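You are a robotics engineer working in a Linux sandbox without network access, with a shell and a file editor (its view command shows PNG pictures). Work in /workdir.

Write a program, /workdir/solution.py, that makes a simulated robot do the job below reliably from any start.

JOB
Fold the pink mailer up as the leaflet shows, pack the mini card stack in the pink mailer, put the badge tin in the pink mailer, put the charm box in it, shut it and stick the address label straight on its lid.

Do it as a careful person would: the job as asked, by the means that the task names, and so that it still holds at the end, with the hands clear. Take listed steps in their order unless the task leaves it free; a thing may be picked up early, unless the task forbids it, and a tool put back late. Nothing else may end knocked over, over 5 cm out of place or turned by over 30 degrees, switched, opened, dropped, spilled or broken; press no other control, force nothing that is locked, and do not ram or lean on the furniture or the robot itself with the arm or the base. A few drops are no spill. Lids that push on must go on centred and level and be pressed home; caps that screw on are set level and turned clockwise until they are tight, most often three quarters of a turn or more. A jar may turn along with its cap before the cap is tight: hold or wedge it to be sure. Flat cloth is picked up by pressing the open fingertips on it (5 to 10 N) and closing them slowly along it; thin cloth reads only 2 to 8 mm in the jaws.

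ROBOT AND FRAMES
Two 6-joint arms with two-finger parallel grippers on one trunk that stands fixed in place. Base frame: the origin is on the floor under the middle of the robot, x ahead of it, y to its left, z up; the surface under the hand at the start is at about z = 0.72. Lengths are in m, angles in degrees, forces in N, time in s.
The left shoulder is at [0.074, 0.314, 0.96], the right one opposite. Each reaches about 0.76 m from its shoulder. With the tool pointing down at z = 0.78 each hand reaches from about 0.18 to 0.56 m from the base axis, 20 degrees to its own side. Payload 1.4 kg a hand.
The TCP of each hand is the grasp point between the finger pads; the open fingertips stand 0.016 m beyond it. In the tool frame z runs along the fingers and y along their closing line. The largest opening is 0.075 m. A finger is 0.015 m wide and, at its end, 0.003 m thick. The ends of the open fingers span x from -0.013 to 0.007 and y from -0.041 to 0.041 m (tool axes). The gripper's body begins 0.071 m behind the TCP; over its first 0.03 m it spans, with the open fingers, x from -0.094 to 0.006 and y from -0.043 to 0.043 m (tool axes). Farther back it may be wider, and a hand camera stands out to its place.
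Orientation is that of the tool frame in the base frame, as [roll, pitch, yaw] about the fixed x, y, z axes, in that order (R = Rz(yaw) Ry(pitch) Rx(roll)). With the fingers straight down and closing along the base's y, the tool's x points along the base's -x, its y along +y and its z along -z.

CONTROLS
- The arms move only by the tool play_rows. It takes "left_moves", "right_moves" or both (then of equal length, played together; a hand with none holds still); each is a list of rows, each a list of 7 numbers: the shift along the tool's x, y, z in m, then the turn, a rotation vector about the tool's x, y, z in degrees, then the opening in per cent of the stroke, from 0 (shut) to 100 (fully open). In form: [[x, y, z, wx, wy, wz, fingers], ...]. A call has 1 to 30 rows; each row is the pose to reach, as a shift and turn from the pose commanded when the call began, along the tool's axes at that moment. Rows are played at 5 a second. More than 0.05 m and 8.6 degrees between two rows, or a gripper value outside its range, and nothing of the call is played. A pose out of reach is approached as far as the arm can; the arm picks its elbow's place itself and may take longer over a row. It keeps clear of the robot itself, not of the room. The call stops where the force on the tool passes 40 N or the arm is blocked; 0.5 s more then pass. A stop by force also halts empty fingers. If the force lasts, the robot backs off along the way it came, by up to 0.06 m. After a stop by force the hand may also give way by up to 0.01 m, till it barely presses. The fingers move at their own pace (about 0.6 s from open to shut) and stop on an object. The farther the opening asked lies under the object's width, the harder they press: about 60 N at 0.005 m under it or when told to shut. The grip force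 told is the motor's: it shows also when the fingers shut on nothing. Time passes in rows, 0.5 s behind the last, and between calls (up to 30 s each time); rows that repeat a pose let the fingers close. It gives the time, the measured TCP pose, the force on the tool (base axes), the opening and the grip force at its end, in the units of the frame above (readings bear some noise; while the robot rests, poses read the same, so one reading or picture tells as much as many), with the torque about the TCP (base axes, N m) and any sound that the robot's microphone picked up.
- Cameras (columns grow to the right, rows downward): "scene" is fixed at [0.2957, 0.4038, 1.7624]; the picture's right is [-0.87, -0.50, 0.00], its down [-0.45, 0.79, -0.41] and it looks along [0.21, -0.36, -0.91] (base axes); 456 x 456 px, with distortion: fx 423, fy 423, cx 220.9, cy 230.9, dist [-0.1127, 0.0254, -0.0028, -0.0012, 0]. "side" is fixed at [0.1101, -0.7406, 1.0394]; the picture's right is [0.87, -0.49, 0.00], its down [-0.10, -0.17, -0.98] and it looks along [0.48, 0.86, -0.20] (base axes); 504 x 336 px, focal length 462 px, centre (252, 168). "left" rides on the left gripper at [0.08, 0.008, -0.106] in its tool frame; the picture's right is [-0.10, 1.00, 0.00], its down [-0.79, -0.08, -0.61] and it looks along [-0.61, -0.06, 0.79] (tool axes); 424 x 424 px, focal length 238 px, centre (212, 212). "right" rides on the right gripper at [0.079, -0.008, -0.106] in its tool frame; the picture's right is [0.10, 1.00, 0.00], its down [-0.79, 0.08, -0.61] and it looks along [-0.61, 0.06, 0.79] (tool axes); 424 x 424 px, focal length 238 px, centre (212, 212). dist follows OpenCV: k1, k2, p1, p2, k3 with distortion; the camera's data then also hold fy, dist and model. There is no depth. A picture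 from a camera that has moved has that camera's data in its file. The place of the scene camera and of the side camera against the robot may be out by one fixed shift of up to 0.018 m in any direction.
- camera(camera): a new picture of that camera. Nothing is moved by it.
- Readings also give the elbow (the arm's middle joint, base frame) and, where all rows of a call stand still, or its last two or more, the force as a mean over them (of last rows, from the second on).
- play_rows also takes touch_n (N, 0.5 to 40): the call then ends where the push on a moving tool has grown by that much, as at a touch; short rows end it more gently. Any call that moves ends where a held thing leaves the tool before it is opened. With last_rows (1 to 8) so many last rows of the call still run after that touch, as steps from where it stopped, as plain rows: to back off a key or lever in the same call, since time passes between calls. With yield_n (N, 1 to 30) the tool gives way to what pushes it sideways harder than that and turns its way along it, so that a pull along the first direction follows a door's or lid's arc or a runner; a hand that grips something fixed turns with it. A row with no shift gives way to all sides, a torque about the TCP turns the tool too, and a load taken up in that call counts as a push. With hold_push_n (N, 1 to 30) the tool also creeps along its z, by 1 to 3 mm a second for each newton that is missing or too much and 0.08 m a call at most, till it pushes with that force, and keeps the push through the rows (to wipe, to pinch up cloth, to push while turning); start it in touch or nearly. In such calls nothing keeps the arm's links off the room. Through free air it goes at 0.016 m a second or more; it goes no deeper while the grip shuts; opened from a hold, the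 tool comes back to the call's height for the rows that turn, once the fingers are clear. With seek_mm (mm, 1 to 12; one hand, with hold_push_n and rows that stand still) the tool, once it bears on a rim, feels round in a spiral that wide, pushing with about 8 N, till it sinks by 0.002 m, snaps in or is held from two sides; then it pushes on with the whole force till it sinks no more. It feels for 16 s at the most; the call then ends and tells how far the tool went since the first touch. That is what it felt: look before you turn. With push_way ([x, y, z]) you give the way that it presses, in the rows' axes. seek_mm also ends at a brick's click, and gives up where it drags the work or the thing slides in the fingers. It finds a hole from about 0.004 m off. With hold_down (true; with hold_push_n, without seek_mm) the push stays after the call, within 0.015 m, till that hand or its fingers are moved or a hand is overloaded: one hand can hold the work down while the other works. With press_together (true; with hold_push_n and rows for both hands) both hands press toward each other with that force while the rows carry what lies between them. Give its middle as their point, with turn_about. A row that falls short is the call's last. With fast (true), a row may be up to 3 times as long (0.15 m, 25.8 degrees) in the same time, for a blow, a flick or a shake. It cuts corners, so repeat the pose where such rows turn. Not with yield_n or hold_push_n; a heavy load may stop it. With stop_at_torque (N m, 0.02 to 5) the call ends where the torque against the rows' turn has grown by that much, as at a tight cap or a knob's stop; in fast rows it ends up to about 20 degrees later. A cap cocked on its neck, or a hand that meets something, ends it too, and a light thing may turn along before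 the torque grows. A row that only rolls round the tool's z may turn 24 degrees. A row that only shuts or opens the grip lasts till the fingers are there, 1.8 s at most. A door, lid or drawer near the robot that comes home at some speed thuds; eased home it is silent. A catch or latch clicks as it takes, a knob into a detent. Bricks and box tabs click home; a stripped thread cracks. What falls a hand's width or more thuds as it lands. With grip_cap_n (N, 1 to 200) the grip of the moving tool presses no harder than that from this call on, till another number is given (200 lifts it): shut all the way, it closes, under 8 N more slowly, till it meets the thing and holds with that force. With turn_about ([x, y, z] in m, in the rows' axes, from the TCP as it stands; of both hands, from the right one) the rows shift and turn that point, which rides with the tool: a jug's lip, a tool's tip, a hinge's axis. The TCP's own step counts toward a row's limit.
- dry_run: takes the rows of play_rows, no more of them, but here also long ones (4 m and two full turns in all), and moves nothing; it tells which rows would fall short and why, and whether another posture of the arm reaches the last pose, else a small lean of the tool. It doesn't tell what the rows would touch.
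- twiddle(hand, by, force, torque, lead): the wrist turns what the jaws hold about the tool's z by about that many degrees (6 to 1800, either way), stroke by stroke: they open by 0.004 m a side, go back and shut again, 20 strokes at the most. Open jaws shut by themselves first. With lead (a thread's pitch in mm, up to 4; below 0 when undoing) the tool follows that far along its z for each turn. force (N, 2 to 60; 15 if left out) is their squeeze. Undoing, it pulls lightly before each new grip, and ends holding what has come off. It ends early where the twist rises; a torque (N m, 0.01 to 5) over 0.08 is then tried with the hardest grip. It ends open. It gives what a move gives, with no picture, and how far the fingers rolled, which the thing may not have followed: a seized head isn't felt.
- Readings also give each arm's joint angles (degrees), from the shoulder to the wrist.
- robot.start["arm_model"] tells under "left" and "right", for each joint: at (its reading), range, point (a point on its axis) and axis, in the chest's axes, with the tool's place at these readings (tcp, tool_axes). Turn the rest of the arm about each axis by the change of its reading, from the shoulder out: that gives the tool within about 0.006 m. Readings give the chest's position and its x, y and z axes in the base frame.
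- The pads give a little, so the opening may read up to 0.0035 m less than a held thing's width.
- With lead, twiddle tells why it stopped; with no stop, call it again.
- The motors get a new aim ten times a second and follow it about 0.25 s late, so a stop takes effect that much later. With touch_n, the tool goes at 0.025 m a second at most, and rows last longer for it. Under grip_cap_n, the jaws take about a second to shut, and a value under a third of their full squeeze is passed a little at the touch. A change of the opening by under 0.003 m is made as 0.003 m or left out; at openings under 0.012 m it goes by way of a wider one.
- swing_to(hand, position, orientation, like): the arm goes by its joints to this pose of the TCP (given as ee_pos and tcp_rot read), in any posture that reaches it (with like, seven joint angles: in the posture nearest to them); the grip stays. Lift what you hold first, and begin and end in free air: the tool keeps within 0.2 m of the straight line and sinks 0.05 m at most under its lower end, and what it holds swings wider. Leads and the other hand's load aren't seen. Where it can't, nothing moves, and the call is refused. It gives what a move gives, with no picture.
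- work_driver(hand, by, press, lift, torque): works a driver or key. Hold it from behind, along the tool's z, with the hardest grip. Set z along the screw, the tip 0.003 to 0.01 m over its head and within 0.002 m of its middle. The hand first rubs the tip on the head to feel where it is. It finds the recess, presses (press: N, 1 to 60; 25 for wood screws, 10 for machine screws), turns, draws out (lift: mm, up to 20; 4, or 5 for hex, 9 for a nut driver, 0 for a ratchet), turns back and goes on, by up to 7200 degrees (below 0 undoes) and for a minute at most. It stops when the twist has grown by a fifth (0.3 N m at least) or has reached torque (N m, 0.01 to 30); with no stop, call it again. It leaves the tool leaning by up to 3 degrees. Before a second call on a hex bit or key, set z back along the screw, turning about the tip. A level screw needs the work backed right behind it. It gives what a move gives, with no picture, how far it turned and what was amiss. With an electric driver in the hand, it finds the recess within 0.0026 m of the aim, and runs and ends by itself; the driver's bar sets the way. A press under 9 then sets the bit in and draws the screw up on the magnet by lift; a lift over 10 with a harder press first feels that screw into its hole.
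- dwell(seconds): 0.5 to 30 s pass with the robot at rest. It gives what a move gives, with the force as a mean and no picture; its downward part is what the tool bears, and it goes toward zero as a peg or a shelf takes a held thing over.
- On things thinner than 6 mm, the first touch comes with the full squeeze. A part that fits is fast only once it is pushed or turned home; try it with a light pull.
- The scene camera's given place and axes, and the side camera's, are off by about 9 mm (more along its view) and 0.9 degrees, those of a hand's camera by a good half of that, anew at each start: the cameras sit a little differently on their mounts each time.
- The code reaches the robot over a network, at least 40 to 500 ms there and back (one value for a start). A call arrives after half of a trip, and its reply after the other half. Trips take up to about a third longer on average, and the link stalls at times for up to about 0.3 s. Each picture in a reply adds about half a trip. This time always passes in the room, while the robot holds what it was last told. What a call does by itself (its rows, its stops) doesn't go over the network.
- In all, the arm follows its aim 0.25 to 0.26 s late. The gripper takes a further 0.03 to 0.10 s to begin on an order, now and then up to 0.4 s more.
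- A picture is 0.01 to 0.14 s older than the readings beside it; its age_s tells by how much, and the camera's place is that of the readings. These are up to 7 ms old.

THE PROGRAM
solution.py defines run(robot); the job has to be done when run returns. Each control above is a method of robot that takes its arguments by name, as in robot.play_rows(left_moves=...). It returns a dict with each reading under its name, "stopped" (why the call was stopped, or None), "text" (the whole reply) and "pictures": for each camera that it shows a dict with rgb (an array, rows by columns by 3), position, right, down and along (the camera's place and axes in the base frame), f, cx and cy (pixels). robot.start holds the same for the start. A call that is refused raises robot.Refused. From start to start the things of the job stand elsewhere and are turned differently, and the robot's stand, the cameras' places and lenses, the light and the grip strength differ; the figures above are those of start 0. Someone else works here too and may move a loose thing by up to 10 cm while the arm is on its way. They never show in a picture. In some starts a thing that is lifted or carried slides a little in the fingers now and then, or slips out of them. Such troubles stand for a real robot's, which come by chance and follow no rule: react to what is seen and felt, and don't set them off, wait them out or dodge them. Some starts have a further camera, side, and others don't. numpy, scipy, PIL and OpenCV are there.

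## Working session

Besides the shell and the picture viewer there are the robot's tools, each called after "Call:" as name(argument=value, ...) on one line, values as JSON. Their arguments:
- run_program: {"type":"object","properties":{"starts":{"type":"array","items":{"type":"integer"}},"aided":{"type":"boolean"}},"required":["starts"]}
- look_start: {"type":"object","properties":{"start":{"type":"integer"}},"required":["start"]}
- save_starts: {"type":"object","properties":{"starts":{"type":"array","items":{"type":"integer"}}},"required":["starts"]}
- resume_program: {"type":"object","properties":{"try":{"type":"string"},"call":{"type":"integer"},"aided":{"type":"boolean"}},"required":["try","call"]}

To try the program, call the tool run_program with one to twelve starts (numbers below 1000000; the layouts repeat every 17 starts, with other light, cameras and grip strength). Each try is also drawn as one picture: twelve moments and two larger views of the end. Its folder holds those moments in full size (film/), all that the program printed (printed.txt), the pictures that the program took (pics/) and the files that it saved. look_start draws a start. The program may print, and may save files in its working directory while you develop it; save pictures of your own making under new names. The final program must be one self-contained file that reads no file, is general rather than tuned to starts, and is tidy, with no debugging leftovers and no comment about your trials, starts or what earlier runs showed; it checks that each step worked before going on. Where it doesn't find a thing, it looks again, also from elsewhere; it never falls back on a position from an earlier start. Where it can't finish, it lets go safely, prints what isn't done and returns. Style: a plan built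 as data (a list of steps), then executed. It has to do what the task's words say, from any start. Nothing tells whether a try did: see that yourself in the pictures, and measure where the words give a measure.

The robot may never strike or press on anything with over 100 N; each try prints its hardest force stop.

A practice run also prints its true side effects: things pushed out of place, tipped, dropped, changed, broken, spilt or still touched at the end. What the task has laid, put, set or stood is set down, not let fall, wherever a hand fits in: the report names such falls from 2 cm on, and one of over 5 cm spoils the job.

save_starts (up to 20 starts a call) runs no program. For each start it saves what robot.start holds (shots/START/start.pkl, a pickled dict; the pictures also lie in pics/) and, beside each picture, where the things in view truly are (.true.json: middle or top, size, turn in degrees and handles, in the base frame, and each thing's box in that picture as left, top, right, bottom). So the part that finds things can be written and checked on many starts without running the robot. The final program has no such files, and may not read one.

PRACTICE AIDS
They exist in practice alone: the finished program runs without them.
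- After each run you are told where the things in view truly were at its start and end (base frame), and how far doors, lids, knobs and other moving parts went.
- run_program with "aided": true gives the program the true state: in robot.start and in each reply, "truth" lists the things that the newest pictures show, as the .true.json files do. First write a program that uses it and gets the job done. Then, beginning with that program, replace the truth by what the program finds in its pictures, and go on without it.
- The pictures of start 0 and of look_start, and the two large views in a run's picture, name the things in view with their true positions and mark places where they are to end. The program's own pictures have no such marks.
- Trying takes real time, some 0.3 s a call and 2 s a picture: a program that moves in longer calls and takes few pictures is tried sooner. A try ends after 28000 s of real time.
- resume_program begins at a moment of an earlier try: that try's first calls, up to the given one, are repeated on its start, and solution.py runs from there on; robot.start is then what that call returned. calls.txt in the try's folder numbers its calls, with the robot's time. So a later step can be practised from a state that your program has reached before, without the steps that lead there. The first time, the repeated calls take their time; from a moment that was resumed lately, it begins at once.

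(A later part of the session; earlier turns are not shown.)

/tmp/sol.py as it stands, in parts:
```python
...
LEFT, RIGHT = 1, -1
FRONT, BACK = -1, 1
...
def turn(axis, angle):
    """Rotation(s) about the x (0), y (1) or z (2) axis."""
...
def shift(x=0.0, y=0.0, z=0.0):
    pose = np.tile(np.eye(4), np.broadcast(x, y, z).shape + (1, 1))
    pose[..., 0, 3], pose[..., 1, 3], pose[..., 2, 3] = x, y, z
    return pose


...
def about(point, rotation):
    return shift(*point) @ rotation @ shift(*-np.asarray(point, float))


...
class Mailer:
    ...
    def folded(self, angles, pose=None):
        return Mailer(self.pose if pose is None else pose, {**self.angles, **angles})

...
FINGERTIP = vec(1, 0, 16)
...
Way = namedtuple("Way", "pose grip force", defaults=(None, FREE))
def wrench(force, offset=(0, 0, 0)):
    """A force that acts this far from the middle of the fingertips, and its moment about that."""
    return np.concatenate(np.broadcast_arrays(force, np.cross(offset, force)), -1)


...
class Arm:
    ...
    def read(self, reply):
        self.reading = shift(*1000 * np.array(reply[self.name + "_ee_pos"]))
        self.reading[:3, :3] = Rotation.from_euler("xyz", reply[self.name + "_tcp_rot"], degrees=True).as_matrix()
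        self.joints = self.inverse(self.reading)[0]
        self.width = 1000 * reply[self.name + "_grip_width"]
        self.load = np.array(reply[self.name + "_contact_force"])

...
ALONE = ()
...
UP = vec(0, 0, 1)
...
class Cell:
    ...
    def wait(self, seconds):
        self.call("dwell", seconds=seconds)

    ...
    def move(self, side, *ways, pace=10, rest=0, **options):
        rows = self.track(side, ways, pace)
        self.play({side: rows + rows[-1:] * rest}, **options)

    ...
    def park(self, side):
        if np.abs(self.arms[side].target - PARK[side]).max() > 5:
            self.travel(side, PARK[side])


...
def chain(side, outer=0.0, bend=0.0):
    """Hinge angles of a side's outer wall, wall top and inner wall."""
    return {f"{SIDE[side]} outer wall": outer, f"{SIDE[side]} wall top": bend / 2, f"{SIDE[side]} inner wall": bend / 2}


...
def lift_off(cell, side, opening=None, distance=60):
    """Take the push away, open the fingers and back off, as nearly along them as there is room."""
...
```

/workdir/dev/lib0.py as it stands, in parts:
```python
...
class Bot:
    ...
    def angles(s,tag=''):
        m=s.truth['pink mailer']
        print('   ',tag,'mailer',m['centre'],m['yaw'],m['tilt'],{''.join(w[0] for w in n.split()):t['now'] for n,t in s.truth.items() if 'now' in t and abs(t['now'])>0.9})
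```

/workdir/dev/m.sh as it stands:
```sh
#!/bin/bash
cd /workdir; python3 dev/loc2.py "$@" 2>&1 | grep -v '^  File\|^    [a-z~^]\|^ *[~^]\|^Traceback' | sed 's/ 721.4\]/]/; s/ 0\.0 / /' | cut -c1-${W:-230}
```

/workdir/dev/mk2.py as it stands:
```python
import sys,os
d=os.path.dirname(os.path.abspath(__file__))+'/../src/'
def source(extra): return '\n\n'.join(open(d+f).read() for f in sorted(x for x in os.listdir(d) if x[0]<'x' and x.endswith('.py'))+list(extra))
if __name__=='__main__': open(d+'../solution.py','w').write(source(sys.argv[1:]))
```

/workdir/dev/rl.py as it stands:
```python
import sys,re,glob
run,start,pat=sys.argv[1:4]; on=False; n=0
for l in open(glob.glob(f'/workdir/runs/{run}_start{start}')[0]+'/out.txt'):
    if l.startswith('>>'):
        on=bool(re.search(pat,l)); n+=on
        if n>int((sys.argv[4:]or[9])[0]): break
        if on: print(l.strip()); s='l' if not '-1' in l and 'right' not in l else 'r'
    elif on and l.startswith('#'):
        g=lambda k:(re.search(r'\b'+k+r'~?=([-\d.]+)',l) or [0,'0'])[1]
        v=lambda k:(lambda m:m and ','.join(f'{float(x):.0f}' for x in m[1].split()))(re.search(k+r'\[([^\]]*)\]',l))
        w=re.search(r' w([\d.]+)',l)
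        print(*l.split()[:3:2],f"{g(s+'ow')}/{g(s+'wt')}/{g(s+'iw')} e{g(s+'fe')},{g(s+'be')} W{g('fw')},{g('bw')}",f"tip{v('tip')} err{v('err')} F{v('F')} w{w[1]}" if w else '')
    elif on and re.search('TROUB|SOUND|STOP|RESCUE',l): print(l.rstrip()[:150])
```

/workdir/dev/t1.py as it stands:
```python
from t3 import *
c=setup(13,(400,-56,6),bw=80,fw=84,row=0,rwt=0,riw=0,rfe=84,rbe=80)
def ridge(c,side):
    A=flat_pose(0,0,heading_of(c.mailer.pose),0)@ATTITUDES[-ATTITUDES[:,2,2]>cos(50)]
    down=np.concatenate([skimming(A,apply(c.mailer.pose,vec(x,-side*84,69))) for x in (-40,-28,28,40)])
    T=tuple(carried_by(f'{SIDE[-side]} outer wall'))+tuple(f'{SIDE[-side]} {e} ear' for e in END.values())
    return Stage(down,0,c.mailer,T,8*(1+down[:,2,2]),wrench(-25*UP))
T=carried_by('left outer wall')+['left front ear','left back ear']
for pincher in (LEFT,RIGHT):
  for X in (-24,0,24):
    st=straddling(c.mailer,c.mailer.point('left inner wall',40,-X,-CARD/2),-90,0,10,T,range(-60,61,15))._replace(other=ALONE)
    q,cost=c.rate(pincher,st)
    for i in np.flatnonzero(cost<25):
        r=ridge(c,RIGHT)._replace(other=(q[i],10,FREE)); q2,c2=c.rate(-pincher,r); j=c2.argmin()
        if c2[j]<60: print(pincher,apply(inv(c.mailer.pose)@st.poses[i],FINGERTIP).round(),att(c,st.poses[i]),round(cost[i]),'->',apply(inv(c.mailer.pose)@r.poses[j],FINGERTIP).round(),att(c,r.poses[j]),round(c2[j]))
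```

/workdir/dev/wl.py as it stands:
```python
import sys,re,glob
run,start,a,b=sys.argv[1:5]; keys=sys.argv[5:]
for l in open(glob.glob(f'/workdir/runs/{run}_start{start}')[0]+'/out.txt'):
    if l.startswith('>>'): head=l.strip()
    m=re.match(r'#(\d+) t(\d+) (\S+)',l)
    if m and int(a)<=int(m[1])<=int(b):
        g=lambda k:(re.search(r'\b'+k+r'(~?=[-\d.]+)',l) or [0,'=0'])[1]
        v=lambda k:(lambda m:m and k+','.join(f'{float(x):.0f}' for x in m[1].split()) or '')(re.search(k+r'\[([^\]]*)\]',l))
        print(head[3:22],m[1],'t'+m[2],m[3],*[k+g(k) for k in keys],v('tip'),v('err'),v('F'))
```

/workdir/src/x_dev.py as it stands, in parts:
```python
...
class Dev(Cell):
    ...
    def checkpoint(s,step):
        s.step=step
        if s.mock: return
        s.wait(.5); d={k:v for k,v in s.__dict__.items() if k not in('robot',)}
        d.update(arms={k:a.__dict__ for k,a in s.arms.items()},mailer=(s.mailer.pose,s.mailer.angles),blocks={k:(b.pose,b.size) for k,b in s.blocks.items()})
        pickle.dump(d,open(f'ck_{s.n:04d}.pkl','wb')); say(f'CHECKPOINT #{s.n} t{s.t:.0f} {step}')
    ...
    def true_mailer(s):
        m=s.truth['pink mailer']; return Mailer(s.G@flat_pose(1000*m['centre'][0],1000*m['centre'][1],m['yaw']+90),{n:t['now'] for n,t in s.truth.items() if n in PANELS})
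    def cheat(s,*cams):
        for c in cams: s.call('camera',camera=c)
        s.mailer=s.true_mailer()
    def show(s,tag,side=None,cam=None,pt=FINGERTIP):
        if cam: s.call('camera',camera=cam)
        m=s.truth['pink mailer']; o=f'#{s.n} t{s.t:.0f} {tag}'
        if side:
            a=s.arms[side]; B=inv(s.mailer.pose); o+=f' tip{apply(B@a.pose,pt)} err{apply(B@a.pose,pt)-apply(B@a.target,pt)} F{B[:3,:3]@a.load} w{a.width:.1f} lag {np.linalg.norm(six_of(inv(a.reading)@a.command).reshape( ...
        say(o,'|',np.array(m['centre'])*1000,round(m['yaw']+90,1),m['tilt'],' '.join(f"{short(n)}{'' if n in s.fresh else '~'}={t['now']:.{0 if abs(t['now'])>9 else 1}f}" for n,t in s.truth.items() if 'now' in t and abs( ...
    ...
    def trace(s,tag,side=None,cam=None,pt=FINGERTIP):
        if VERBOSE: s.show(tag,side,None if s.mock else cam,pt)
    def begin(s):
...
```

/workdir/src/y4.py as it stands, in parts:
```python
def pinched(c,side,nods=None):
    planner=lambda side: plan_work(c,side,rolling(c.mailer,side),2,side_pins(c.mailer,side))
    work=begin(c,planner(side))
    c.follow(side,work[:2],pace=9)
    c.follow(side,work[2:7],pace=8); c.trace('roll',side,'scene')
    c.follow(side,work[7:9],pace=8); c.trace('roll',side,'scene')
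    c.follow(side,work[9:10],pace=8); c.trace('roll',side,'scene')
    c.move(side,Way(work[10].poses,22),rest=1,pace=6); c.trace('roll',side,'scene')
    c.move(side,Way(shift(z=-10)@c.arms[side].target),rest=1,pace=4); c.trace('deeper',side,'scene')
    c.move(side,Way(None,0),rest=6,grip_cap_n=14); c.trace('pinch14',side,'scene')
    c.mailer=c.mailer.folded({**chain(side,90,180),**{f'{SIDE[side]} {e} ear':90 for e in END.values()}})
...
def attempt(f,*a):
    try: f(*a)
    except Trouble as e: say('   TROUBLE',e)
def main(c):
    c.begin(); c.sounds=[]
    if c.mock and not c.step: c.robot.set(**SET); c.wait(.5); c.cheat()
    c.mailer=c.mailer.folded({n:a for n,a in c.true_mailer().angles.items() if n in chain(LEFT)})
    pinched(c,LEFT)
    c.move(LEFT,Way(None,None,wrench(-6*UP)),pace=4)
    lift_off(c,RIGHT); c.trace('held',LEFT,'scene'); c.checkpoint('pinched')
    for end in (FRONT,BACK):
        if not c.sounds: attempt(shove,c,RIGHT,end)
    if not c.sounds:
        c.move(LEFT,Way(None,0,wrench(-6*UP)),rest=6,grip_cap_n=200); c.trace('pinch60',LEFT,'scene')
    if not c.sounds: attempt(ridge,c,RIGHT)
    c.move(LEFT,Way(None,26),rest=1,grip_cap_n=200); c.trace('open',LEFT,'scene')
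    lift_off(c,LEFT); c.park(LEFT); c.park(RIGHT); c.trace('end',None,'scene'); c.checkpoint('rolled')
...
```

```bash
cd /workdir/dev; sed -i 's/if c2\[j\]<60: print/if 1: print/' t1.py; python3 t1.py | head -50
```

```text
Traceback (most recent call last):
  File "/workdir/dev/t1.py", line 15, in <module>
    if 1: print(pincher,apply(inv(c.mailer.pose)@st.poses[i],FINGERTIP).round(),att(c,st.poses[i]),round(cost[i]),'->',apply(inv(c.mailer.pose)@r.poses[j],FINGERTIP).round(),att(c,r.poses[j]),round(c2[j]))
                                                                                                                                                                                                ~~~~~^^^^^^^
OverflowError: cannot convert float infinity to integer
```

```bash
cd /workdir/dev; sed -i 's/round(c2\[j\]))/c2[j].round())/' t1.py; python3 t1.py | head -50; cat >> t1.py <<'E'
why(c,RIGHT,[ridge(c,RIGHT)._replace(other=ALONE)])
E
python3 t1.py | tail -1
```

```text
1 [-24.  85.  26.] 0/-0/15 0 -> [-40.  84.  69.] 0/-0/0 inf
1 [-24.  85.  27.] 0/-0/30 8 -> [-40.  84.  69.] 0/-0/0 inf
1 [ 0. 85. 27.] 0/-0/30 1 -> [-40.  84.  69.] 0/-0/0 inf
1 [ 0. 85. 28.] 0/-0/45 5 -> [-40.  84.  69.] 0/-0/0 inf
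1 [24. 85. 28.] 0/-0/45 2 -> [-40.  84.  69.] 0/-0/0 inf
-1 [-24.  85.  26.] 0/-0/15 0 -> [-40.  84.  69.] 0/-0/0 inf
-1 [-24.  85.  27.] 0/-0/30 8 -> [-40.  84.  69.] 0/-0/0 inf
-1 [ 0. 85. 27.] 0/-0/30 1 -> [-40.  84.  69.] 0/-0/0 inf
-1 [ 0. 85. 28.] 0/-0/45 5 -> [-40.  84.  69.] 0/-0/0 inf
-1 [24. 85. 28.] 0/-0/45 2 -> [-40.  84.  69.] 0/-0/0 inf
     0 reach 1454 free 864 {} [('120/120/0', 0), ('100/100/0', 0), ('80/80/0', 0)]
```

```bash
cd /workdir; python3 - <<'E'
s=open('src/y4.py').read()
a=s.index('def main(c):')
s=s[:a]+'''def wiggle(c,side):
    grip=c.arms[side].target
    for cap in (60,18):
        if c.sounds: return
        c.move(side,Way(None,0),rest=5,grip_cap_n=cap); c.trace(f'pinch{cap}',side,'scene')
        for tag,way in (('down',Way(grip,None,wrench(-14*UP))),('rock+',Way(grip@about(FINGERTIP,turn(0,10)))),('rock-',Way(grip@about(FINGERTIP,turn(0,-10))))):
            if c.sounds: return
            c.move(side,way,rest=2,pace=4); c.trace(tag,side,'scene'); c.move(side,Way(grip),pace=4)
def main(c):
    c.begin(); c.sounds=[]
    if c.mock and not c.step: c.robot.set(**SET); c.wait(.5); c.cheat()
    c.mailer=c.mailer.folded({n:a for n,a in c.true_mailer().angles.items() if n in chain(LEFT)})
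    attempt(carry_over,c,FRONT,94,1); c.show('FW')
    attempt(carry_over,c,BACK,94,1); c.show('BW'); c.checkpoint('upright')
    pinched(c,LEFT)
    attempt(wiggle,c,LEFT)
    if not c.sounds:
        c.move(LEFT,Way(None,0,wrench(-6*UP)),pace=4,grip_cap_n=10)
        lift_off(c,RIGHT); c.trace('held',LEFT,'scene')
        attempt(shove,c,RIGHT,FRONT)
    c.move(LEFT,Way(None,26),rest=1,grip_cap_n=200); c.trace('open',LEFT,'scene')
    lift_off(c,LEFT); c.park(LEFT); c.park(RIGHT); c.trace('end',None,'scene'); c.checkpoint('rolled')
SET=dict(fw=72,bw=67,llw=10,rfe=84,rbe=80,lfe=83,lbe=81,low=44,liw=45)
'''
open('src/y4.py','w').write(s)
E
CLICK=88 W=200 dev/m.sh 6 x_dev.py y4.py film=3 "pose=(.4,-.056,6.6)" mu_table=.45 mu_finger=.7 2>&1 | sed -E 's/\| \[[^]]*\]//; s/ llw.*//; s/lag \[[^]]*\]//' | tail -n 40; python3 dev/mk2.py x_dev.py y4.py
```

```text
   thread right 0.2s room 14 effort 2 {} -80/45/36
   thread left 0.4s room 62 effort 6 {} 0/-30/24
#7 t19 in tip[-86.9 -47.3  47.7] err[-0.3 -0.2  0.1] F[-3.2 -4.1  7.1] w-0.0   6.6 fw=72 bw=65 l=-0.8 lfe=83 lbe=81 low=44 liw=45
#9 t22 held tip[-55.  -42.1  48.8] err[-1.9 -2.1 -1.8] F[-7.1 -3.5  4.5] w-0.0   6.6 fw=92 bw=65 l=-0.8 lfe=88 lbe=81 low=44 liw=45
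#12 t28 FW  6.6 fw=72 bw=65 l=-0.9 lfe=84 lbe=81 low=43 liw=45
   thread left 0.2s room 6 effort 12 {'mailer': (-5, 2)} 0/-105/70 -20/-105/70
   thread right 0.5s room 40 effort 19 {'mailer': (-6, 0)} -20/-45/36
   thread left 0.3s room 6 effort 12 {'mailer': (-5, 2)} 0/-105/70 -20/-105/70
   thread right 0.5s room 40 effort 19 {'mailer': (-6, 0)} -20/-45/36
#17 t46 in tip[93.7 65.9 45. ] err[-0.  -0.1  0.5] F[12.3  1.9 -3.8] w0.0   6.6 fw=72 bw=65 l=-1.1 lfe=83 lbe=81 low=43 liw=45
#19 t49 held tip[56.9 65.1 51.4] err[ 1.9 -0.9  0.7] F[11.3 -0.7 -2.4] w-0.0   6.6 fw=72 bw=92 l=0.9 lfe=83 lbe=88 low=43 liw=45
#22 t56 BW  6.6 fw=72 bw=64 l=-1.3 lfe=83 lbe=82 low=43 liw=45
   thread left 0.1s room 37 effort 19 {'mailer': (-1, 7)} 0/-90/24 0/0/8
   thread right 1.3s room 48 effort 6 {} 40/68/36
#28 t74 roll tip[-15.8 115.2  55.6] err[ 0.2  0.1 -0. ] F[ 1.3 -0.7  3.2] w68.0   6.6 fw=72 bw=65 l=-1.2 lfe=83 lbe=81 low=62 lwt=31 liw=62
#29 t76 roll tip[-15.8  80.4  57.1] err[0.2 1.6 0.5] F[-5.2  6.1  3.1] w35.0   6.6 fw=72 bw=65 l=-1.1 lfe=86 lbe=86 low=82 lwt=43 liw=68
#30 t77 roll tip[-15.3  75.3  43.5] err[0.7 1.4 4.8] F[-3.7  7.7  2.9] w33.1   6.6 fw=72 bw=65 l=-1.1 lfe=88 lbe=88 low=87 lwt=59 liw=78
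#31 t79 roll tip[-14.9  80.1  36.4] err[ 1.1 -0.9  5.8] F[-4.4  6.1  3. ] w22.2   6.6 fw=71 bw=65 l=-1.1 lfe=89 lbe=88 low=88 lwt=66 liw=93
#32 t80 deeper tip[-13.7  78.9  27. ] err[ 2.3 -2.2  6.4] F[ 1.7 -0.3  5.6] w22.2   6.6 fw=70 bw=65 l=-1.1 lfe=91 lbe=89 low=90 lwt=66 liw=96
#33 t82 pinch14 tip[-13.8  85.6  25.6] err[2.2 4.5 5. ] F[0.9 2.4 5.7] w10.3   6.6 fw=70 bw=65 l=-1.1 lfe=90 lbe=89 low=90 lwt=65 liw=115
#34 t84 pinch60 tip[-13.9  85.3  24.6] err[2.1 4.3 4. ] F[-0.3  5.7  5.5] w8.8   6.6 fw=69 bw=64 l=-0.9 lfe=90 lbe=89 low=90 lwt=59 liw=121
#35 t86 down tip[-14.   85.3  24.6] err[2.  4.3 4. ] F[ 1.   5.2 18.9] w8.9   6.6 fw=69 bw=64 l=-1.0 lfe=90 lbe=89 low=90 lwt=60 liw=120
#37 t89 rock+ tip[-13.7  82.5  25.2] err[2.3 1.5 4.6] F[ 4.1 -6.8  1.9] w15.0   6.6 fw=68 bw=64 l=-0.9 lfe=89 lbe=89 low=89 lwt=57 liw=115
#39 t92 rock- tip[-14.7  88.9  23.6] err[1.3 7.8 2.9] F[-4.1 13.8  2.4] w16.6   6.6 fw=68 bw=63 l=-1.0 lfe=90 lbe=90 low=90 lwt=65 liw=115
#41 t95 pinch18 tip[-14.5  85.2  24.2] err[1.5 4.1 3.6] F[ 5.3 -2.7  0.8] w8.9   6.6 fw=68 bw=63 l=-1.0 lfe=90 lbe=90 low=90 lwt=59 liw=121
#42 t97 down tip[-14.5  85.2  24.1] err[1.5 4.1 3.5] F[ 5.4 -1.5 13.8] w9.0   6.6 fw=68 bw=63 l=-1.0 lfe=90 lbe=89 low=90 lwt=60 liw=120
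#44 t100 rock+ tip[-14.3  82.3  24.3] err[1.7 1.2 3.7] F[ 4.1 -6.4  1.7] w15.5   6.6 fw=67 bw=63 l=-1.0 lfe=89 lbe=89 low=89 lwt=59 liw=113
#46 t103 rock- tip[-14.9  89.   22.7] err[1.1 7.9 2.1] F[-4.  11.3  3. ] w17.2   6.6 fw=67 bw=63 l=-1.1 lfe=90 lbe=90 low=90 lwt=67 liw=113
#49 t107 held tip[-14.8  85.   23.3] err[1.2 3.9 2.7] F[ 3.4 -3.2  6.2] w9.1   6.6 fw=67 bw=63 l=-1.1 lfe=90 lbe=90 low=90 lwt=61 liw=119
   thread right 0.4s room 14 effort 3 {} -80/45/36
#52 t116 shove tip[-57.4 -46.7  42.8] err[-4.3 -6.7 -7.8] F[-7.6 -3.9  3.4] w-0.1   11.4 0.6 fw=67 bw=63 l=-1.3 lfe=90 lbe=89 low=90 lwt=66 liw=115
#53 t119 left tip[-111.4  -71.9   95.8] err[ 0.2  0.1 -0.3] F[ 6.   3.2 -5.3] w0.0   7.6 0.2 fw=67 bw=64 l=-1.0 lfe=89 lbe=89 low=90 lwt=65 liw=115
#54 t120 open tip[-12.   81.6  21.5] err[4.  0.6 0.9] F[ 0.4  0.4 -0.4] w26.1   6.9 fw=69 bw=64 l=-1.3 lfe=89 lbe=89 low=88 lwt=62 liw=100
#57 t129 end  24.2 61.2 fw=69 bw=61 l=-2.8 lfe=89 lbe=88 low=88 lwt=58 liw=98
near {'d': 0.004, 'who': ('left_rail', 'right_rail'), 'call': 39} hits [('lf-1_1', 'front_wall'), ('lf-1_1', 'left_inner_wall'), ('lf1_1', 'left_outer_wall')]
```

Call:
resume_program(try="047_start13", call=412, aided=true)

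```text
start 13: the program ran to its end; ended at 976 s after 52 calls; force stops 0; side effects: swap box is still touched; swap box left side is still touched; swap box left inner is still touched; picture: runs/048_start13/film.png
truly, at the start (base frame, m): pink mailer middle [0.333, -0.207, 0.721], turned -116.0 degrees; mini card stack middle [0.4, 0.168, 0.734], turned 100.0 degrees; pink mailer inside top [0.337, -0.208, 0.723], turned -116.0 degrees; badge tin middle [0.488, 0.197, 0.734], turned 86.0 degrees; charm box middle [0.58, 0.176, 0.734], turned 91.0 degrees; address label middle [0.439, -0.551, 0.795], turned -80.0 degrees; pink mailer right back ear middle [0.358, -0.339, 0.721], turned to 0.0 degrees (shut 90.0, open 0.0); pink mailer back wall middle [0.408, -0.244, 0.721], turned to -0.0 degrees (shut 90.0, open 0.0); pink mailer right outer wall middle [0.28, -0.314, 0.721], turned to -0.0 degrees (shut 90.0, open 0.0); pink mailer right wall top middle [0.264, -0.345, 0.721], turned to -0.0 degrees (shut 90.0, open 0.0); pink mailer right lid wing middle [0.436, -0.369, 0.721], turned to 0.0 degrees (shut 90.0, open 0.0); pink mailer lid middle [0.481, -0.28, 0.721], turned to -0.0 degrees (shut 90.0, open 0.0); pink mailer right front ear middle [0.212, -0.267, 0.721], turned to -0.0 degrees (shut 90.0, open 0.0); pink mailer right inner wall middle [0.249, -0.376, 0.721], turned to -0.0 degrees (shut 90.0, open 0.0); pink mailer front wall middle [0.259, -0.17, 0.721], turned to 0.0 degrees (shut 90.0, open 0.0); pink mailer left back ear middle [0.454, -0.147, 0.721], turned to 0.0 degrees (shut 90.0, open 0.0)
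truly, at the end (base frame, m): pink mailer middle [0.416, -0.131, 0.721], turned -84.0 degrees; mini card stack middle [0.399, 0.172, 0.734], turned 99.0 degrees; pink mailer inside top [0.42, -0.13, 0.723], turned -84.0 degrees; badge tin middle [0.487, 0.199, 0.734], turned 85.0 degrees; charm box middle [0.579, 0.177, 0.734], turned 90.0 degrees; address label middle [0.439, -0.551, 0.795], turned -80.0 degrees; pink mailer left wall top middle [0.407, -0.044, 0.788], turned to 17.6 degrees (shut 90.0, open 0.0); pink mailer left inner wall middle [0.409, -0.062, 0.765], turned to 129.9 degrees (shut 90.0, open 0.0); pink mailer left front ear middle [0.366, -0.051, 0.758], turned to 90.0 degrees (shut 90.0, open 0.0); pink mailer left outer wall middle [0.407, -0.043, 0.753], turned to 90.4 degrees (shut 90.0, open 0.0); pink mailer left back ear middle [0.443, -0.042, 0.756], turned to 90.1 degrees (shut 90.0, open 0.0); pink mailer right back ear middle [0.461, -0.215, 0.756], turned to 80.4 degrees (shut 90.0, open 0.0); pink mailer back wall middle [0.474, -0.124, 0.752], turned to 77.4 degrees (shut 90.0, open 0.0); pink mailer right front ear middle [0.384, -0.222, 0.758], turned to 84.2 degrees (shut 90.0, open 0.0); pink mailer front wall middle [0.354, -0.137, 0.751], turned to 69.3 degrees (shut 90.0, open 0.0); pink mailer right outer wall middle [0.429, -0.25, 0.722], turned to 0.1 degrees (shut 90.0, open 0.0)
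truly, parts that move: pink mailer right back ear turns from 90 (shut) to 0 (open) degrees: 0 at the start, -6.4 to 140 on the way, 80.4 at the end; pink mailer back wall turns from 90 (shut) to 0 (open) degrees: -0 at the start, -0.1 to 138 on the way, 77.4 at the end; pink mailer right outer wall turns from 90 (shut) to 0 (open) degrees: -0 at the start, -0 to 3.3 on the way, 0.1 at the end; pink mailer right wall top turns from 90 (shut) to 0 (open) degrees: -0 at the start, -0.2 to 0.2 on the way, 0.1 at the end; pink mailer right lid wing turns from 90 (shut) to 0 (open) degrees: 0 at the start, 0 to 0.1 on the way, 0.1 at the end; pink mailer lid turns from 90 (shut) to 0 (open) degrees: -0 at the start, -0.4 to 9.2 on the way, -0.2 at the end; pink mailer right front ear turns from 90 (shut) to 0 (open) degrees: -0 at the start, -11.6 to 146.4 on the way, 84.2 at the end; pink mailer right inner wall turns from 90 (shut) to 0 (open) degrees: -0 at the start, -0.1 to -0 on the way, -0.1 at the end
```

```bash
cd /workdir; python3 dev/wl.py 048 13 412 999 fw bw lfe lbe low lwt liw 2>&1 | head -5; sed -i 's/^for l in open/head=""\nfor l in open/' dev/wl.py; python3 dev/wl.py 048 13 412 999 fw bw lfe lbe low lwt liw; grep -v "^#\|thread\|look" runs/048_start13/out.txt | cut -c1-250
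```

```text
Traceback (most recent call last):
  File "/workdir/dev/wl.py", line 9, in <module>
    print(head[3:22],m[1],'t'+m[2],m[3],*[k+g(k) for k in keys],v('tip'),v('err'),v('F'))
          ^^^^
NameError: name 'head' is not defined
 421 t887 in fw=72 bw=67 lfe=83 lbe=81 low=44 lwt=1.0 liw~=45 tip-84,-48,47 err1,-1,-1 F-1,-1,2
 424 t891 held fw=93 bw=67 lfe=88 lbe=81 low=43 lwt=0.9 liw~=45 tip-54,-40,50 err-1,-0,-1 F-2,-2,-1
 428 t899 FW fw=84 bw=67 lfe=83 lbe=81 low=43 lwt=0.9 liw=45   
 438 t928 in fw=70 bw=68 lfe~=83 lbe=80 low=42 lwt=0.9 liw~=45 tip91,67,43 err-2,1,-2 F-4,1,2
 441 t932 held fw=70 bw=93 lfe~=83 lbe=88 low=42 lwt=0.9 liw=45 tip55,65,47 err0,-1,-4 F4,-1,-2
 445 t940 BW fw=69 bw=80 lfe=82 lbe~=81 low~=42 lwt~=0.9 liw=45   
 458 t968 roll fw=69 bw=78 lfe=83 lbe=85 low=73 lwt=7.3 liw=72 tip-15,114,59 err1,-2,3 F-0,1,3
 460 t970 roll fw=69 bw=78 lfe=90 lbe=90 low=90 lwt=11 liw=90 tip-16,77,61 err0,-3,2 F-3,5,4
 462 t973 roll fw=69 bw=78 lfe=90 lbe=90 low=90 lwt=10 liw=122 tip-13,75,48 err3,1,7 F-1,4,3
resumed /workdir/runs/047_start13/ck_0412.pkl hoist 1
   NO WAY right [ 402. -130.    6.]
   RESCUE {'fw': (83, 69.8)}
CHECKPOINT #446 t942 upright
   STOP #463 stopped in row 3 (left hand): the held thing left the tool; the commanded pose is now the measured one []
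    ~~~~~~^^^^^^^^^^^^^^^^^^^^^^^^^^^^^^^^^^^^^^^^^^^
  File "solution.py", line 488, in move
    self.play({side: rows + rows[-1:] * rest}, **options)
    ~~~~~~~~~^^^^^^^^^^^^^^^^^^^^^^^^^^^^^^^^^^^^^^^^^^^^
  File "solution.py", line 463, in play
    raise Trouble(f"a move ended early ({reply['stopped']})")
<run_path>.Trouble: a move ended early (stopped in row 3 (left hand): the held thing left the tool; the commanded pose is now the measured one)
```

```bash
cd /workdir; python3 - <<'E'
s=open('src/y4.py').read()
s=s.replace("""    attempt(carry_over,c,FRONT,94,1); c.show('FW')
    attempt(carry_over,c,BACK,94,1); c.show('BW'); c.checkpoint('upright')""","""    attempt(carry_over,c,BACK,94,1); c.show('BW')
    attempt(carry_over,c,FRONT,94,1); c.show('FW'); c.checkpoint('upright')""")
s=s.replace("""    c.move(side,Way(work[10].poses,22),rest=1,pace=6); c.trace('roll',side,'scene')
    c.move(side,Way(shift(z=-10)@c.arms[side].target),rest=1,pace=4); c.trace('deeper',side,'scene')""","""    c.move(side,Way(None,36),rest=1)
    attempt(c.move,side,Way(work[10].poses,36)); c.trace('roll',side,'scene')
    attempt(c.move,side,Way(shift(z=-10)@work[10].poses)); c.trace('deeper',side,'scene')""")
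open('src/y4.py','w').write(s)
E
python3 dev/mk2.py x_dev.py y4.py; grep -n "thread\|NO WAY" runs/048_start13/out.txt | cut -c1-150
```

```text
2:   thread right 0.3s room 14 effort 1 {} -80/49/60
3:   thread left 0.3s room 34 effort 6 {} 0/-30/24
10:   thread left 0.2s room 7 effort 5 {'mailer': (-2, 2)} 0/-105/70 -20/-105/70
11:   thread right 0.5s room 17 effort 42 {'mailer': (-12, 0)} 120/60/12
12:   thread left 0.2s room 7 effort 5 {'mailer': (-2, 2)} 0/-105/70 -20/-105/70
13:   thread right 0.5s room 17 effort 42 {'mailer': (-12, 0)} 120/60/12
14:   NO WAY right [ 402. -130.    6.]
23:   thread left 0.1s room 48 effort 34 {} 3/-63/27 0/-0/32
24:   thread right 1.2s room 43 effort 6 {} 80/68/36
```

Call:
resume_program(try="047_start13", call=412, aided=true)

```text
start 13: the program ran to its end; ended at 1027 s after 81 calls; force stops 0; side effects: none; picture: runs/049_start13/film.png
truly, at the start (base frame, m): pink mailer middle [0.333, -0.207, 0.721], turned -116.0 degrees; mini card stack middle [0.4, 0.168, 0.734], turned 100.0 degrees; pink mailer inside top [0.337, -0.208, 0.723], turned -116.0 degrees; badge tin middle [0.488, 0.197, 0.734], turned 86.0 degrees; charm box middle [0.58, 0.176, 0.734], turned 91.0 degrees; address label middle [0.439, -0.551, 0.795], turned -80.0 degrees; pink mailer right back ear middle [0.358, -0.339, 0.721], turned to 0.0 degrees (shut 90.0, open 0.0); pink mailer back wall middle [0.408, -0.244, 0.721], turned to -0.0 degrees (shut 90.0, open 0.0); pink mailer right outer wall middle [0.28, -0.314, 0.721], turned to -0.0 degrees (shut 90.0, open 0.0); pink mailer right wall top middle [0.264, -0.345, 0.721], turned to -0.0 degrees (shut 90.0, open 0.0); pink mailer right lid wing middle [0.436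, -0.369, 0.721], turned to 0.0 degrees (shut 90.0, open 0.0); pink mailer lid middle [0.481, -0.28, 0.721], turned to -0.0 degrees (shut 90.0, open 0.0); pink mailer right front ear middle [0.212, -0.267, 0.721], turned to -0.0 degrees (shut 90.0, open 0.0); pink mailer right inner wall middle [0.249, -0.376, 0.721], turned to -0.0 degrees (shut 90.0, open 0.0); pink mailer front wall middle [0.259, -0.17, 0.721], turned to 0.0 degrees (shut 90.0, open 0.0); pink mailer left back ear middle [0.454, -0.147, 0.721], turned to 0.0 degrees (shut 90.0, open 0.0)
truly, at the end (base frame, m): pink mailer middle [0.415, 0.01, 0.78], turned -75.0 degrees; mini card stack middle [0.399, 0.172, 0.734], turned 99.0 degrees; pink mailer inside top [0.417, 0.011, 0.777], turned -75.0 degrees; badge tin middle [0.487, 0.199, 0.734], turned 85.0 degrees; charm box middle [0.579, 0.177, 0.734], turned 90.0 degrees; address label middle [0.439, -0.551, 0.795], turned -80.0 degrees; label feeder middle [0.482, -0.543, 0.757], turned -80.0 degrees; pink mailer left wall top middle [0.436, 0.144, 0.799], turned to 32.4 degrees (shut 90.0, open 0.0); pink mailer right inner wall middle [0.466, -0.171, 0.77], turned to 1.4 degrees (shut 90.0, open 0.0)
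truly, parts that move: pink mailer right back ear turns from 90 (shut) to 0 (open) degrees: 0 at the start, 0 to 80.5 on the way, 80.3 at the end; pink mailer back wall turns from 90 (shut) to 0 (open) degrees: -0 at the start, -0 to 92.7 on the way, 76.5 at the end; pink mailer right outer wall turns from 90 (shut) to 0 (open) degrees: -0 at the start, -0 to 3.4 on the way, 1.4 at the end; pink mailer right wall top turns from 90 (shut) to 0 (open) degrees: -0 at the start, -0 to 1.3 on the way, 1.3 at the end; pink mailer right lid wing turns from 90 (shut) to 0 (open) degrees: 0 at the start, 0 to 1.3 on the way, 1.3 at the end; pink mailer lid turns from 90 (shut) to 0 (open) degrees: -0 at the start, -0.2 to -0 on the way, -0.2 at the end; pink mailer right front ear turns from 90 (shut) to 0 (open) degrees: -0 at the start, -0 to 84.3 on the way, 84.1 at the end; pink mailer right inner wall turns from 90 (shut) to 0 (open) degrees: -0 at the start, -0.1 to 1.4 on the way, 1.4 at the end
```

```bash
cd /workdir; python3 dev/wl.py 049 13 412 999 fw bw lfe lbe low lwt liw; grep -v "^#\|look" runs/049_start13/out.txt | cut -c1-200
```

```text
 421 t889 in fw=72 bw=67 lfe=83 lbe=81 low=44 lwt=1.0 liw~=45 tip93,66,46 err-0,-0,2 F-0,0,1
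 424 t893 held fw=72 bw=93 lfe=83 lbe=88 low=42 lwt=0.9 liw=45 tip56,66,47 err1,0,-4 F4,-1,-1
 428 t902 BW fw=72 bw=80 lfe=82 lbe=81 low=42 lwt~=0.9 liw=45   
 437 t928 in fw=72 bw=80 lfe=82 lbe=81 low=42 lwt=0.9 liw~=45 tip-85,-48,48 err1,-1,0 F0,-1,1
 440 t932 held fw=93 bw=80 lfe=88 lbe=81 low=42 lwt=0.9 liw~=45 tip-54,-40,50 err-1,-0,-1 F-4,-1,-1
 444 t940 FW fw=84 bw=80 lfe=83 lbe=81 low=42 lwt=0.9 liw=45   
 456 t969 roll fw=83 bw=78 lfe=86 lbe=85 low=74 lwt=7.1 liw=70 tip-15,113,59 err1,-3,3 F-1,0,3
 458 t972 roll fw=82 bw=78 lfe=90 lbe=90 low=90 lwt=11 liw=91 tip-16,77,60 err0,-2,2 F-3,5,3
 460 t974 roll fw=82 bw=78 lfe=90 lbe=90 low=90 lwt=10 liw=121 tip-14,75,48 err3,1,7 F-2,4,2
 463 t977 roll fw=82 bw=78 lfe=89 lbe=89 low=89 lwt=8.6 liw=129 tip-13,74,40 err3,-8,7 F-3,4,3
 465 t979 deeper fw=82 bw=78 lfe=90 lbe=90 low=90 lwt=10 liw=133 tip-12,73,30 err4,-8,8 F0,-0,3
 467 t982 pinch14 fw=82 bw=78 lfe=90 lbe=90 low=90 lwt=33 liw=127 tip-12,80,28 err4,-2,6 F-2,3,3
 469 t984 pinch60 fw=82 bw=78 lfe=90 lbe=90 low=90 lwt=57 liw=123 tip-13,86,27 err4,4,5 F0,1,4
 471 t987 down fw=82 bw=78 lfe=90 lbe=90 low=90 lwt=58 liw=122 tip-11,83,26 err6,1,4 F-1,-0,20
 474 t991 rock+ fw=82 bw=78 lfe=90 lbe=90 low=90 lwt=56 liw=121 tip-10,86,28 err6,4,6 F2,-9,2
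 480 t1000 held fw=82 bw~=79 lfe=90 lbe=90 low=90 lwt=60 liw=120 tip-12,87,28 err1,2,-6 F-1,2,4
 484 t1010 shove fw=82 bw~=79 lfe=90 lbe=90 low=90 lwt=60 liw=120 tip-54,-44,51 err5,-3,0 F-3,-0,-0
 486 t1012 left fw=82 bw=79 lfe=90 lbe=90 low=90 lwt=60 liw=120 tip-98,-82,89 err-0,-2,-1 F1,1,-2
 488 t1014 open fw=82 bw=79 lfe=89 lbe=89 low=90 lwt=49 liw=114 tip-15,90,27 err-2,4,-6 F1,2,-1
 492 t1025 end fw~=79 bw~=76 lfe~=83 lbe~=89 low~=89 lwt=32 liw~=112   
resumed /workdir/runs/047_start13/ck_0412.pkl hoist 1
   thread left 0.2s room 7 effort 5 {'mailer': (-2, 2)} 0/-105/70 -20/-105/70
   thread right 0.6s room 42 effort 23 {'mailer': (-7, 6)} 0/-22/36
   thread left 0.3s room 7 effort 5 {'mailer': (-2, 2)} 0/-105/70 -20/-105/70
   thread right 0.5s room 42 effort 23 {'mailer': (-7, 6)} 0/-22/36
   thread right 0.2s room 14 effort 1 {} -80/49/60
   thread left 0.3s room 29 effort 16 {'mailer': (-5, 0), 'other arm': (-1, 2)} 0/-0/36
   thread right 0.4s room 14 effort 1 {} -80/49/60
   thread left 0.3s room 29 effort 16 {'mailer': (-5, 0), 'other arm': (-1, 2)} 0/-0/36
   RESCUE {'fw': (60, 84.0)}
CHECKPOINT #445 t942 upright
   thread left 0.2s room 52 effort 33 {'mailer': (-1, 7)} 2/-72/26 0/-0/28
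   thread right 1.1s room 45 effort 13 {'mailer': (-5, 0)} 20/30/24
   STOP #476 None ['row 3 (row 3: the arm would meet the other arm; short by 0.001 m and 3.0 degrees)']
   TROUBLE a move fell short
   thread right 0.4s room 22 effort 1 {} -100/60/48
CHECKPOINT #493 t1027 rolled
```

```bash
cd /workdir; python3 dev/rl.py 047 15 'hoist|roll_in' 4 | cut -c1-110 | sed -n 9,60p; for s in 0 13; do python3 dev/rl.py 047 $s 'roll_in' 2 | cut -c1-110 | tail -n 20 | head -9; done
```

```text
#592 recovered 0/29/42 e-1.0,-0.8 W65,76 
>> hoist 1
   RESCUE {'low': (45, 0.4)}
#601 at 0/29/42 e-1.0,-0.8 W65,76 tip0,121,87 err0,-0,-0 F-0,0,1 w36.1
#603 grip 0/29/42 e-1.0,-0.8 W65,76 tip-1,123,85 err-0,1,-1 F-1,0,1 w0.0
#605 turn 0/29/42 e-1.0,-0.8 W65,76 tip1,127,88 err1,-1,0 F2,-4,-0 w0.0
#607 turn 0/29/42 e-1.0,-0.8 W65,76 tip-0,82,108 err0,-4,1 F-2,3,-0 w0.0
#614 done 0/29/42 e-1.0,-0.8 W65,76 
>> roll_in 1
#625 in 0/29/42 e-1.0,-0.8 W65,76 tip-16,186,26 err0,-1,-1 F-2,1,0 w12.0
#627 roll 1.9/30/42 e-1.0,-0.8 W65,76 tip-17,159,54 err-1,1,-0 F1,1,-1 w18.1
#629 roll 0.6/30/42 e-1.0,-0.8 W65,76 tip-17,122,67 err-1,-0,-1 F-0,1,0 w68.0
#631 roll 0.6/30/42 e-1.0,-0.8 W65,76 tip-19,116,55 err-2,1,-2 F1,-2,-0 w68.0
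#633 roll 1.4/30/43 e-1.0,-0.8 W65,75 tip-19,85,54 err-3,5,-4 F-2,4,0 w35.0
#635 roll 0/35/53 e-1.0,-0.8 W65,75 tip-17,84,31 err-0,3,-1 F-1,3,1 w15.1
#637 pinch 0.9/36/53 e-1.0,-0.8 W66,73 tip-16,84,32 err1,2,-0 F-1,2,1 w2.8
#639 pinch 0.9/36/53 e-1.0,-0.8 W66,73 tip-16,84,32 err1,2,-0 F-2,3,1 w2.5
#641 pinch 0.9/36/53 e-1.0,-0.8 W66,73 tip-16,84,32 err1,2,-0 F-0,1,1 w2.1
#643 down 0/20/71 e-1.0,-0.8 W66,73 tip-14,82,29 err3,0,-3 F-1,1,12 w2.0
#646 rock 0.6/31/50 e-1.0,-0.8 W66,73 tip-17,82,31 err0,0,-0 F2,-2,-1 w2.0
#649 rock 0/37/60 e-1.0,-0.8 W65,73 tip-22,77,32 err-6,-5,0 F-2,2,2 w2.1
#652 deeper 0/31/46 e-1.0,-0.8 W65,73 tip-18,84,19 err-1,2,-1 F-1,1,2 w22.1
#654 pinch 0/35/55 e-1.0,-0.8 W65,73 tip-18,84,19 err-1,1,-1 F1,-1,2 w2.1
#656 open 0/32/46 e-1.0,-0.8 W65,73 tip-18,84,18 err-1,1,-2 F-1,1,1 w26.0
#663 end 0.8/30/42 e-1.0,-0.8 W65,73 
   TROUBLE the left wall has sprung open
#664 recovered 0.8/30/42 e-1.0,-0.8 W65,73 
#665 recovered 0.8/30/42 e-1.0,-0.8 W65,73 
>> roll_in 1
   RESCUE {'liw': (30, 41.9)}
#674 in 0.8/30/42 e-1.0,-0.8 W65,73 tip-17,186,43 err-1,2,-1 F-1,1,0 w12.0
#676 roll 2.5/36/51 e-0.9,-0.8 W65,73 tip-18,155,63 err-2,2,-2 F0,1,-1 w17.9
#678 roll 1.5/31/44 e-0.9,-0.8 W65,73 tip-18,126,70 err-1,2,-3 F-2,2,1 w68.0
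#680 roll 0/37/55 e-0.9,-0.8 W65,73 tip-17,119,52 err-1,4,-4 F0,0,2 w68.0
#682 roll 2.5/54/80 e-0.8,-0.8 W65,73 tip-20,93,49 err-4,14,-9 F-1,5,2 w35.3
#684 roll 0.6/58/96 e-0.9,-0.8 W65,73 tip-18,85,33 err-2,4,1 F-1,4,2 w15.5
#686 pinch 0/58/100 e-0.9,-0.8 W65,73 tip-18,85,33 err-2,4,1 F-1,2,2 w0.0
#688 pinch 0/58/100 e-0.9,-0.8 W65,73 tip-18,85,33 err-2,3,1 F-0,2,1 w0.0
#690 pinch 0/58/100 e-0.9,-0.8 W65,73 tip-18,85,33 err-1,3,1 F-1,3,1 w0.0
#692 down 0/56/126 e-0.9,-0.8 W65,73 tip-26,100,8 err-10,18,-24 F2,-2,5 w0.0
#695 rock 0/31/67 e-0.9,-0.8 W65,73 tip-17,83,31 err-1,1,-1 F1,-2,-1 w0.0
#698 rock 0/31/67 e-0.9,-0.8 W65,73 tip-17,84,32 err0,2,-0 F-1,4,1 w0.0
#701 deeper 0/31/67 e-0.9,-0.8 W65,73 tip-17,83,19 err0,1,-0 F1,-1,1 w22.0
#703 pinch 0/31/67 e-0.9,-0.8 W65,73 tip-18,84,18 err-1,2,-2 F-0,2,1 w0.0
#705 open 0/31/67 e-0.9,-0.8 W65,73 tip-18,84,18 err-1,1,-2 F1,-0,0 w26.0
#711 end 0/31/67 e-0.9,-0.8 W65,73 
   TROUBLE the left wall has sprung open
#712 recovered 0/31/67 e-0.9,-0.8 W65,73 
#713 recovered 0/31/67 e-0.9,-0.8 W65,73 
#713 done 0/31/67 e-0.9,-0.8 W65,73 
#459 in 50/29/73 e81,81 W75,69 tip-16,160,78 err0,-1,-1 F1,0,1 w12.3
#461 roll 50/29/73 e81,81 W75,69 tip-16,132,90 err0,-1,2 F0,-0,-0 w18.2
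#463 roll 50/29/75 e81,81 W75,69 tip-16,123,73 err-0,-0,0 F1,-1,0 w67.9
#465 roll 49/29/77 e81,81 W75,69 tip-18,117,54 err-2,1,-2 F0,-1,1 w67.9
#467 roll 82/30/82 e107,86 W77,69 tip-17,83,56 err-1,4,-2 F-3,3,4 w35.0
#469 roll 94/0/112 e133,102 W82,69 tip-17,73,56 err-1,-8,24 F-6,9,15 w29.0
#471 pinch 94/12/102 e133,100 W83,69 tip-17,72,57 err-1,-9,25 F-5,6,14 w30.8
#473 pinch 94/4.7/109 e129,100 W82,69 tip-16,73,57 err-1,-8,25 F-4,4,15 w29.4
#475 pinch 94/-6.3/120 e122,100 W82,69 tip-16,74,56 err-1,-7,25 F-5,6,14 w27.3
#477 roll 50/31/73 e82,81 W69,67 tip-18,113,76 err-2,2,-2 F-2,2,1 w17.2
#479 roll 47/33/80 e82,81 W69,67 tip-18,123,66 err-2,1,-4 F2,-3,-1 w68.1
#481 roll 47/32/77 e82,81 W69,67 tip-17,116,52 err-1,2,-2 F0,-0,1 w68.1
#483 roll 79/29/84 e126,84 W72,67 tip-18,82,56 err-2,3,-1 F-3,4,2 w35.6
#485 roll 94/-1.0/111 e165,100 W85,67 tip-17,76,62 err-1,-6,31 F-4,5,12 w18.5
#487 pinch 94/0.8/110 e164,100 W85,67 tip-17,76,62 err-0,-6,31 F-5,4,11 w18.7
#489 pinch 94/0.9/109 e164,100 W85,67 tip-17,76,62 err-0,-6,31 F-5,6,12 w17.7
#491 pinch 94/-0.9/111 e164,101 W85,67 tip-16,78,65 err1,-4,34 F-3,3,15 w10.9
#493 down 94/0/110 e163,101 W85,67 tip-14,76,64 err2,-6,33 F-3,3,28 w9.9
```

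```bash
cd /workdir; grep -h "pinch14\|pinch60\|deeper\| roll \| open " runs/049_start13/out.txt | sed -E 's/tip.*F(\[[^]]*\]) (w[0-9.]+).*\|.*(low=[^ ]* lwt=[^ ]* liw=[^ ]*).*/\1 \2 \3/' | cut -c1-160; python3 dev/rl.py 047 13 'pry left inner' 1 | cut -c1-120;  python3 dev/rl.py 047 0 'pry left inner' 2 | cut -c1-120
```

```text
#456 t969 roll [-0.9  0.1  2.6] w67.9 low=74 lwt=7.1 liw=70
#458 t972 roll [-2.8  5.3  3.4] w35.1 low=90 lwt=11 liw=91
#460 t974 roll [-1.7  3.9  1.8] w32.2 low=90 lwt=10 liw=121
#463 t977 roll [-2.6  4.1  3.4] w36.1 low=89 lwt=8.6 liw=129
#465 t979 deeper [ 0.2 -0.3  3.1] w36.4 low=90 lwt=10 liw=133
#467 t982 pinch14 [-1.5  2.9  3.4] w23.4 low=90 lwt=33 liw=127
#469 t984 pinch60 [0.5 1.  4.1] w8.3 low=90 lwt=57 liw=123
#488 t1014 open [ 0.6  1.5 -1.1] w26.0 low=90 lwt=49 liw=114
>> pry left inner wall
#360 in 0/0/0 e82,80 W72,67 tip26,187,4 err1,-0,-0 F-0,-1,8 w66.8
#362 up 0/3.5/35 e82,80 W72,67 tip27,186,25 err2,11,-2 F-0,3,10 w57.7
#372 in 0/0/12 e82,80 W72,67 tip25,187,3 err0,-0,0 F-3,-2,14 w67.9
#374 up 0/4.3/48 e82,80 W72,67 tip27,184,25 err2,10,1 F-1,3,12 w59.0
#381 done 0/-0.7/20 e83,80 W72,67 
>> pry left inner wall
#325 in 0/0.7/0 e81,81 W74,67 tip2,188,7 err2,2,0 F0,-1,9 w70.0
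#327 up 0/0/2.8 e94,81 W74,67 tip-2,178,23 err-2,5,-5 F-0,-2,7 w54.2
#337 in 0/0.9/2.8 e81,81 W74,67 tip2,187,6 err2,2,0 F-3,2,15 w70.7
   STOP #338 None ["row 1 (row 1: the arm would meet the robot's body; short by 0.007 m and 4.0 degrees)"]
   TROUBLE a move fell short
#342 recovered 0/0/5.3 e81,81 W74,67 
#344 recovered 0/0/5.3 e81,81 W74,67 
>> pry left inner wall
#353 in 0/0.6/5.1 e81,81 W74,67 tip28,183,5 err2,-2,0 F-3,2,17 w70.7
#355 up 0/3.4/34 e81,81 W74,67 tip23,180,24 err-2,7,-2 F-1,1,10 w56.0
#365 in 0/0.7/11 e81,81 W74,72 tip29,184,5 err4,-2,0 F-3,1,17 w68.6
#367 up 0/4.9/45 e81,80 W74,69 tip23,180,25 err-2,8,-1 F-1,2,12 w55.3
#373 done 0/0/18 e81,81 W74,71 
```

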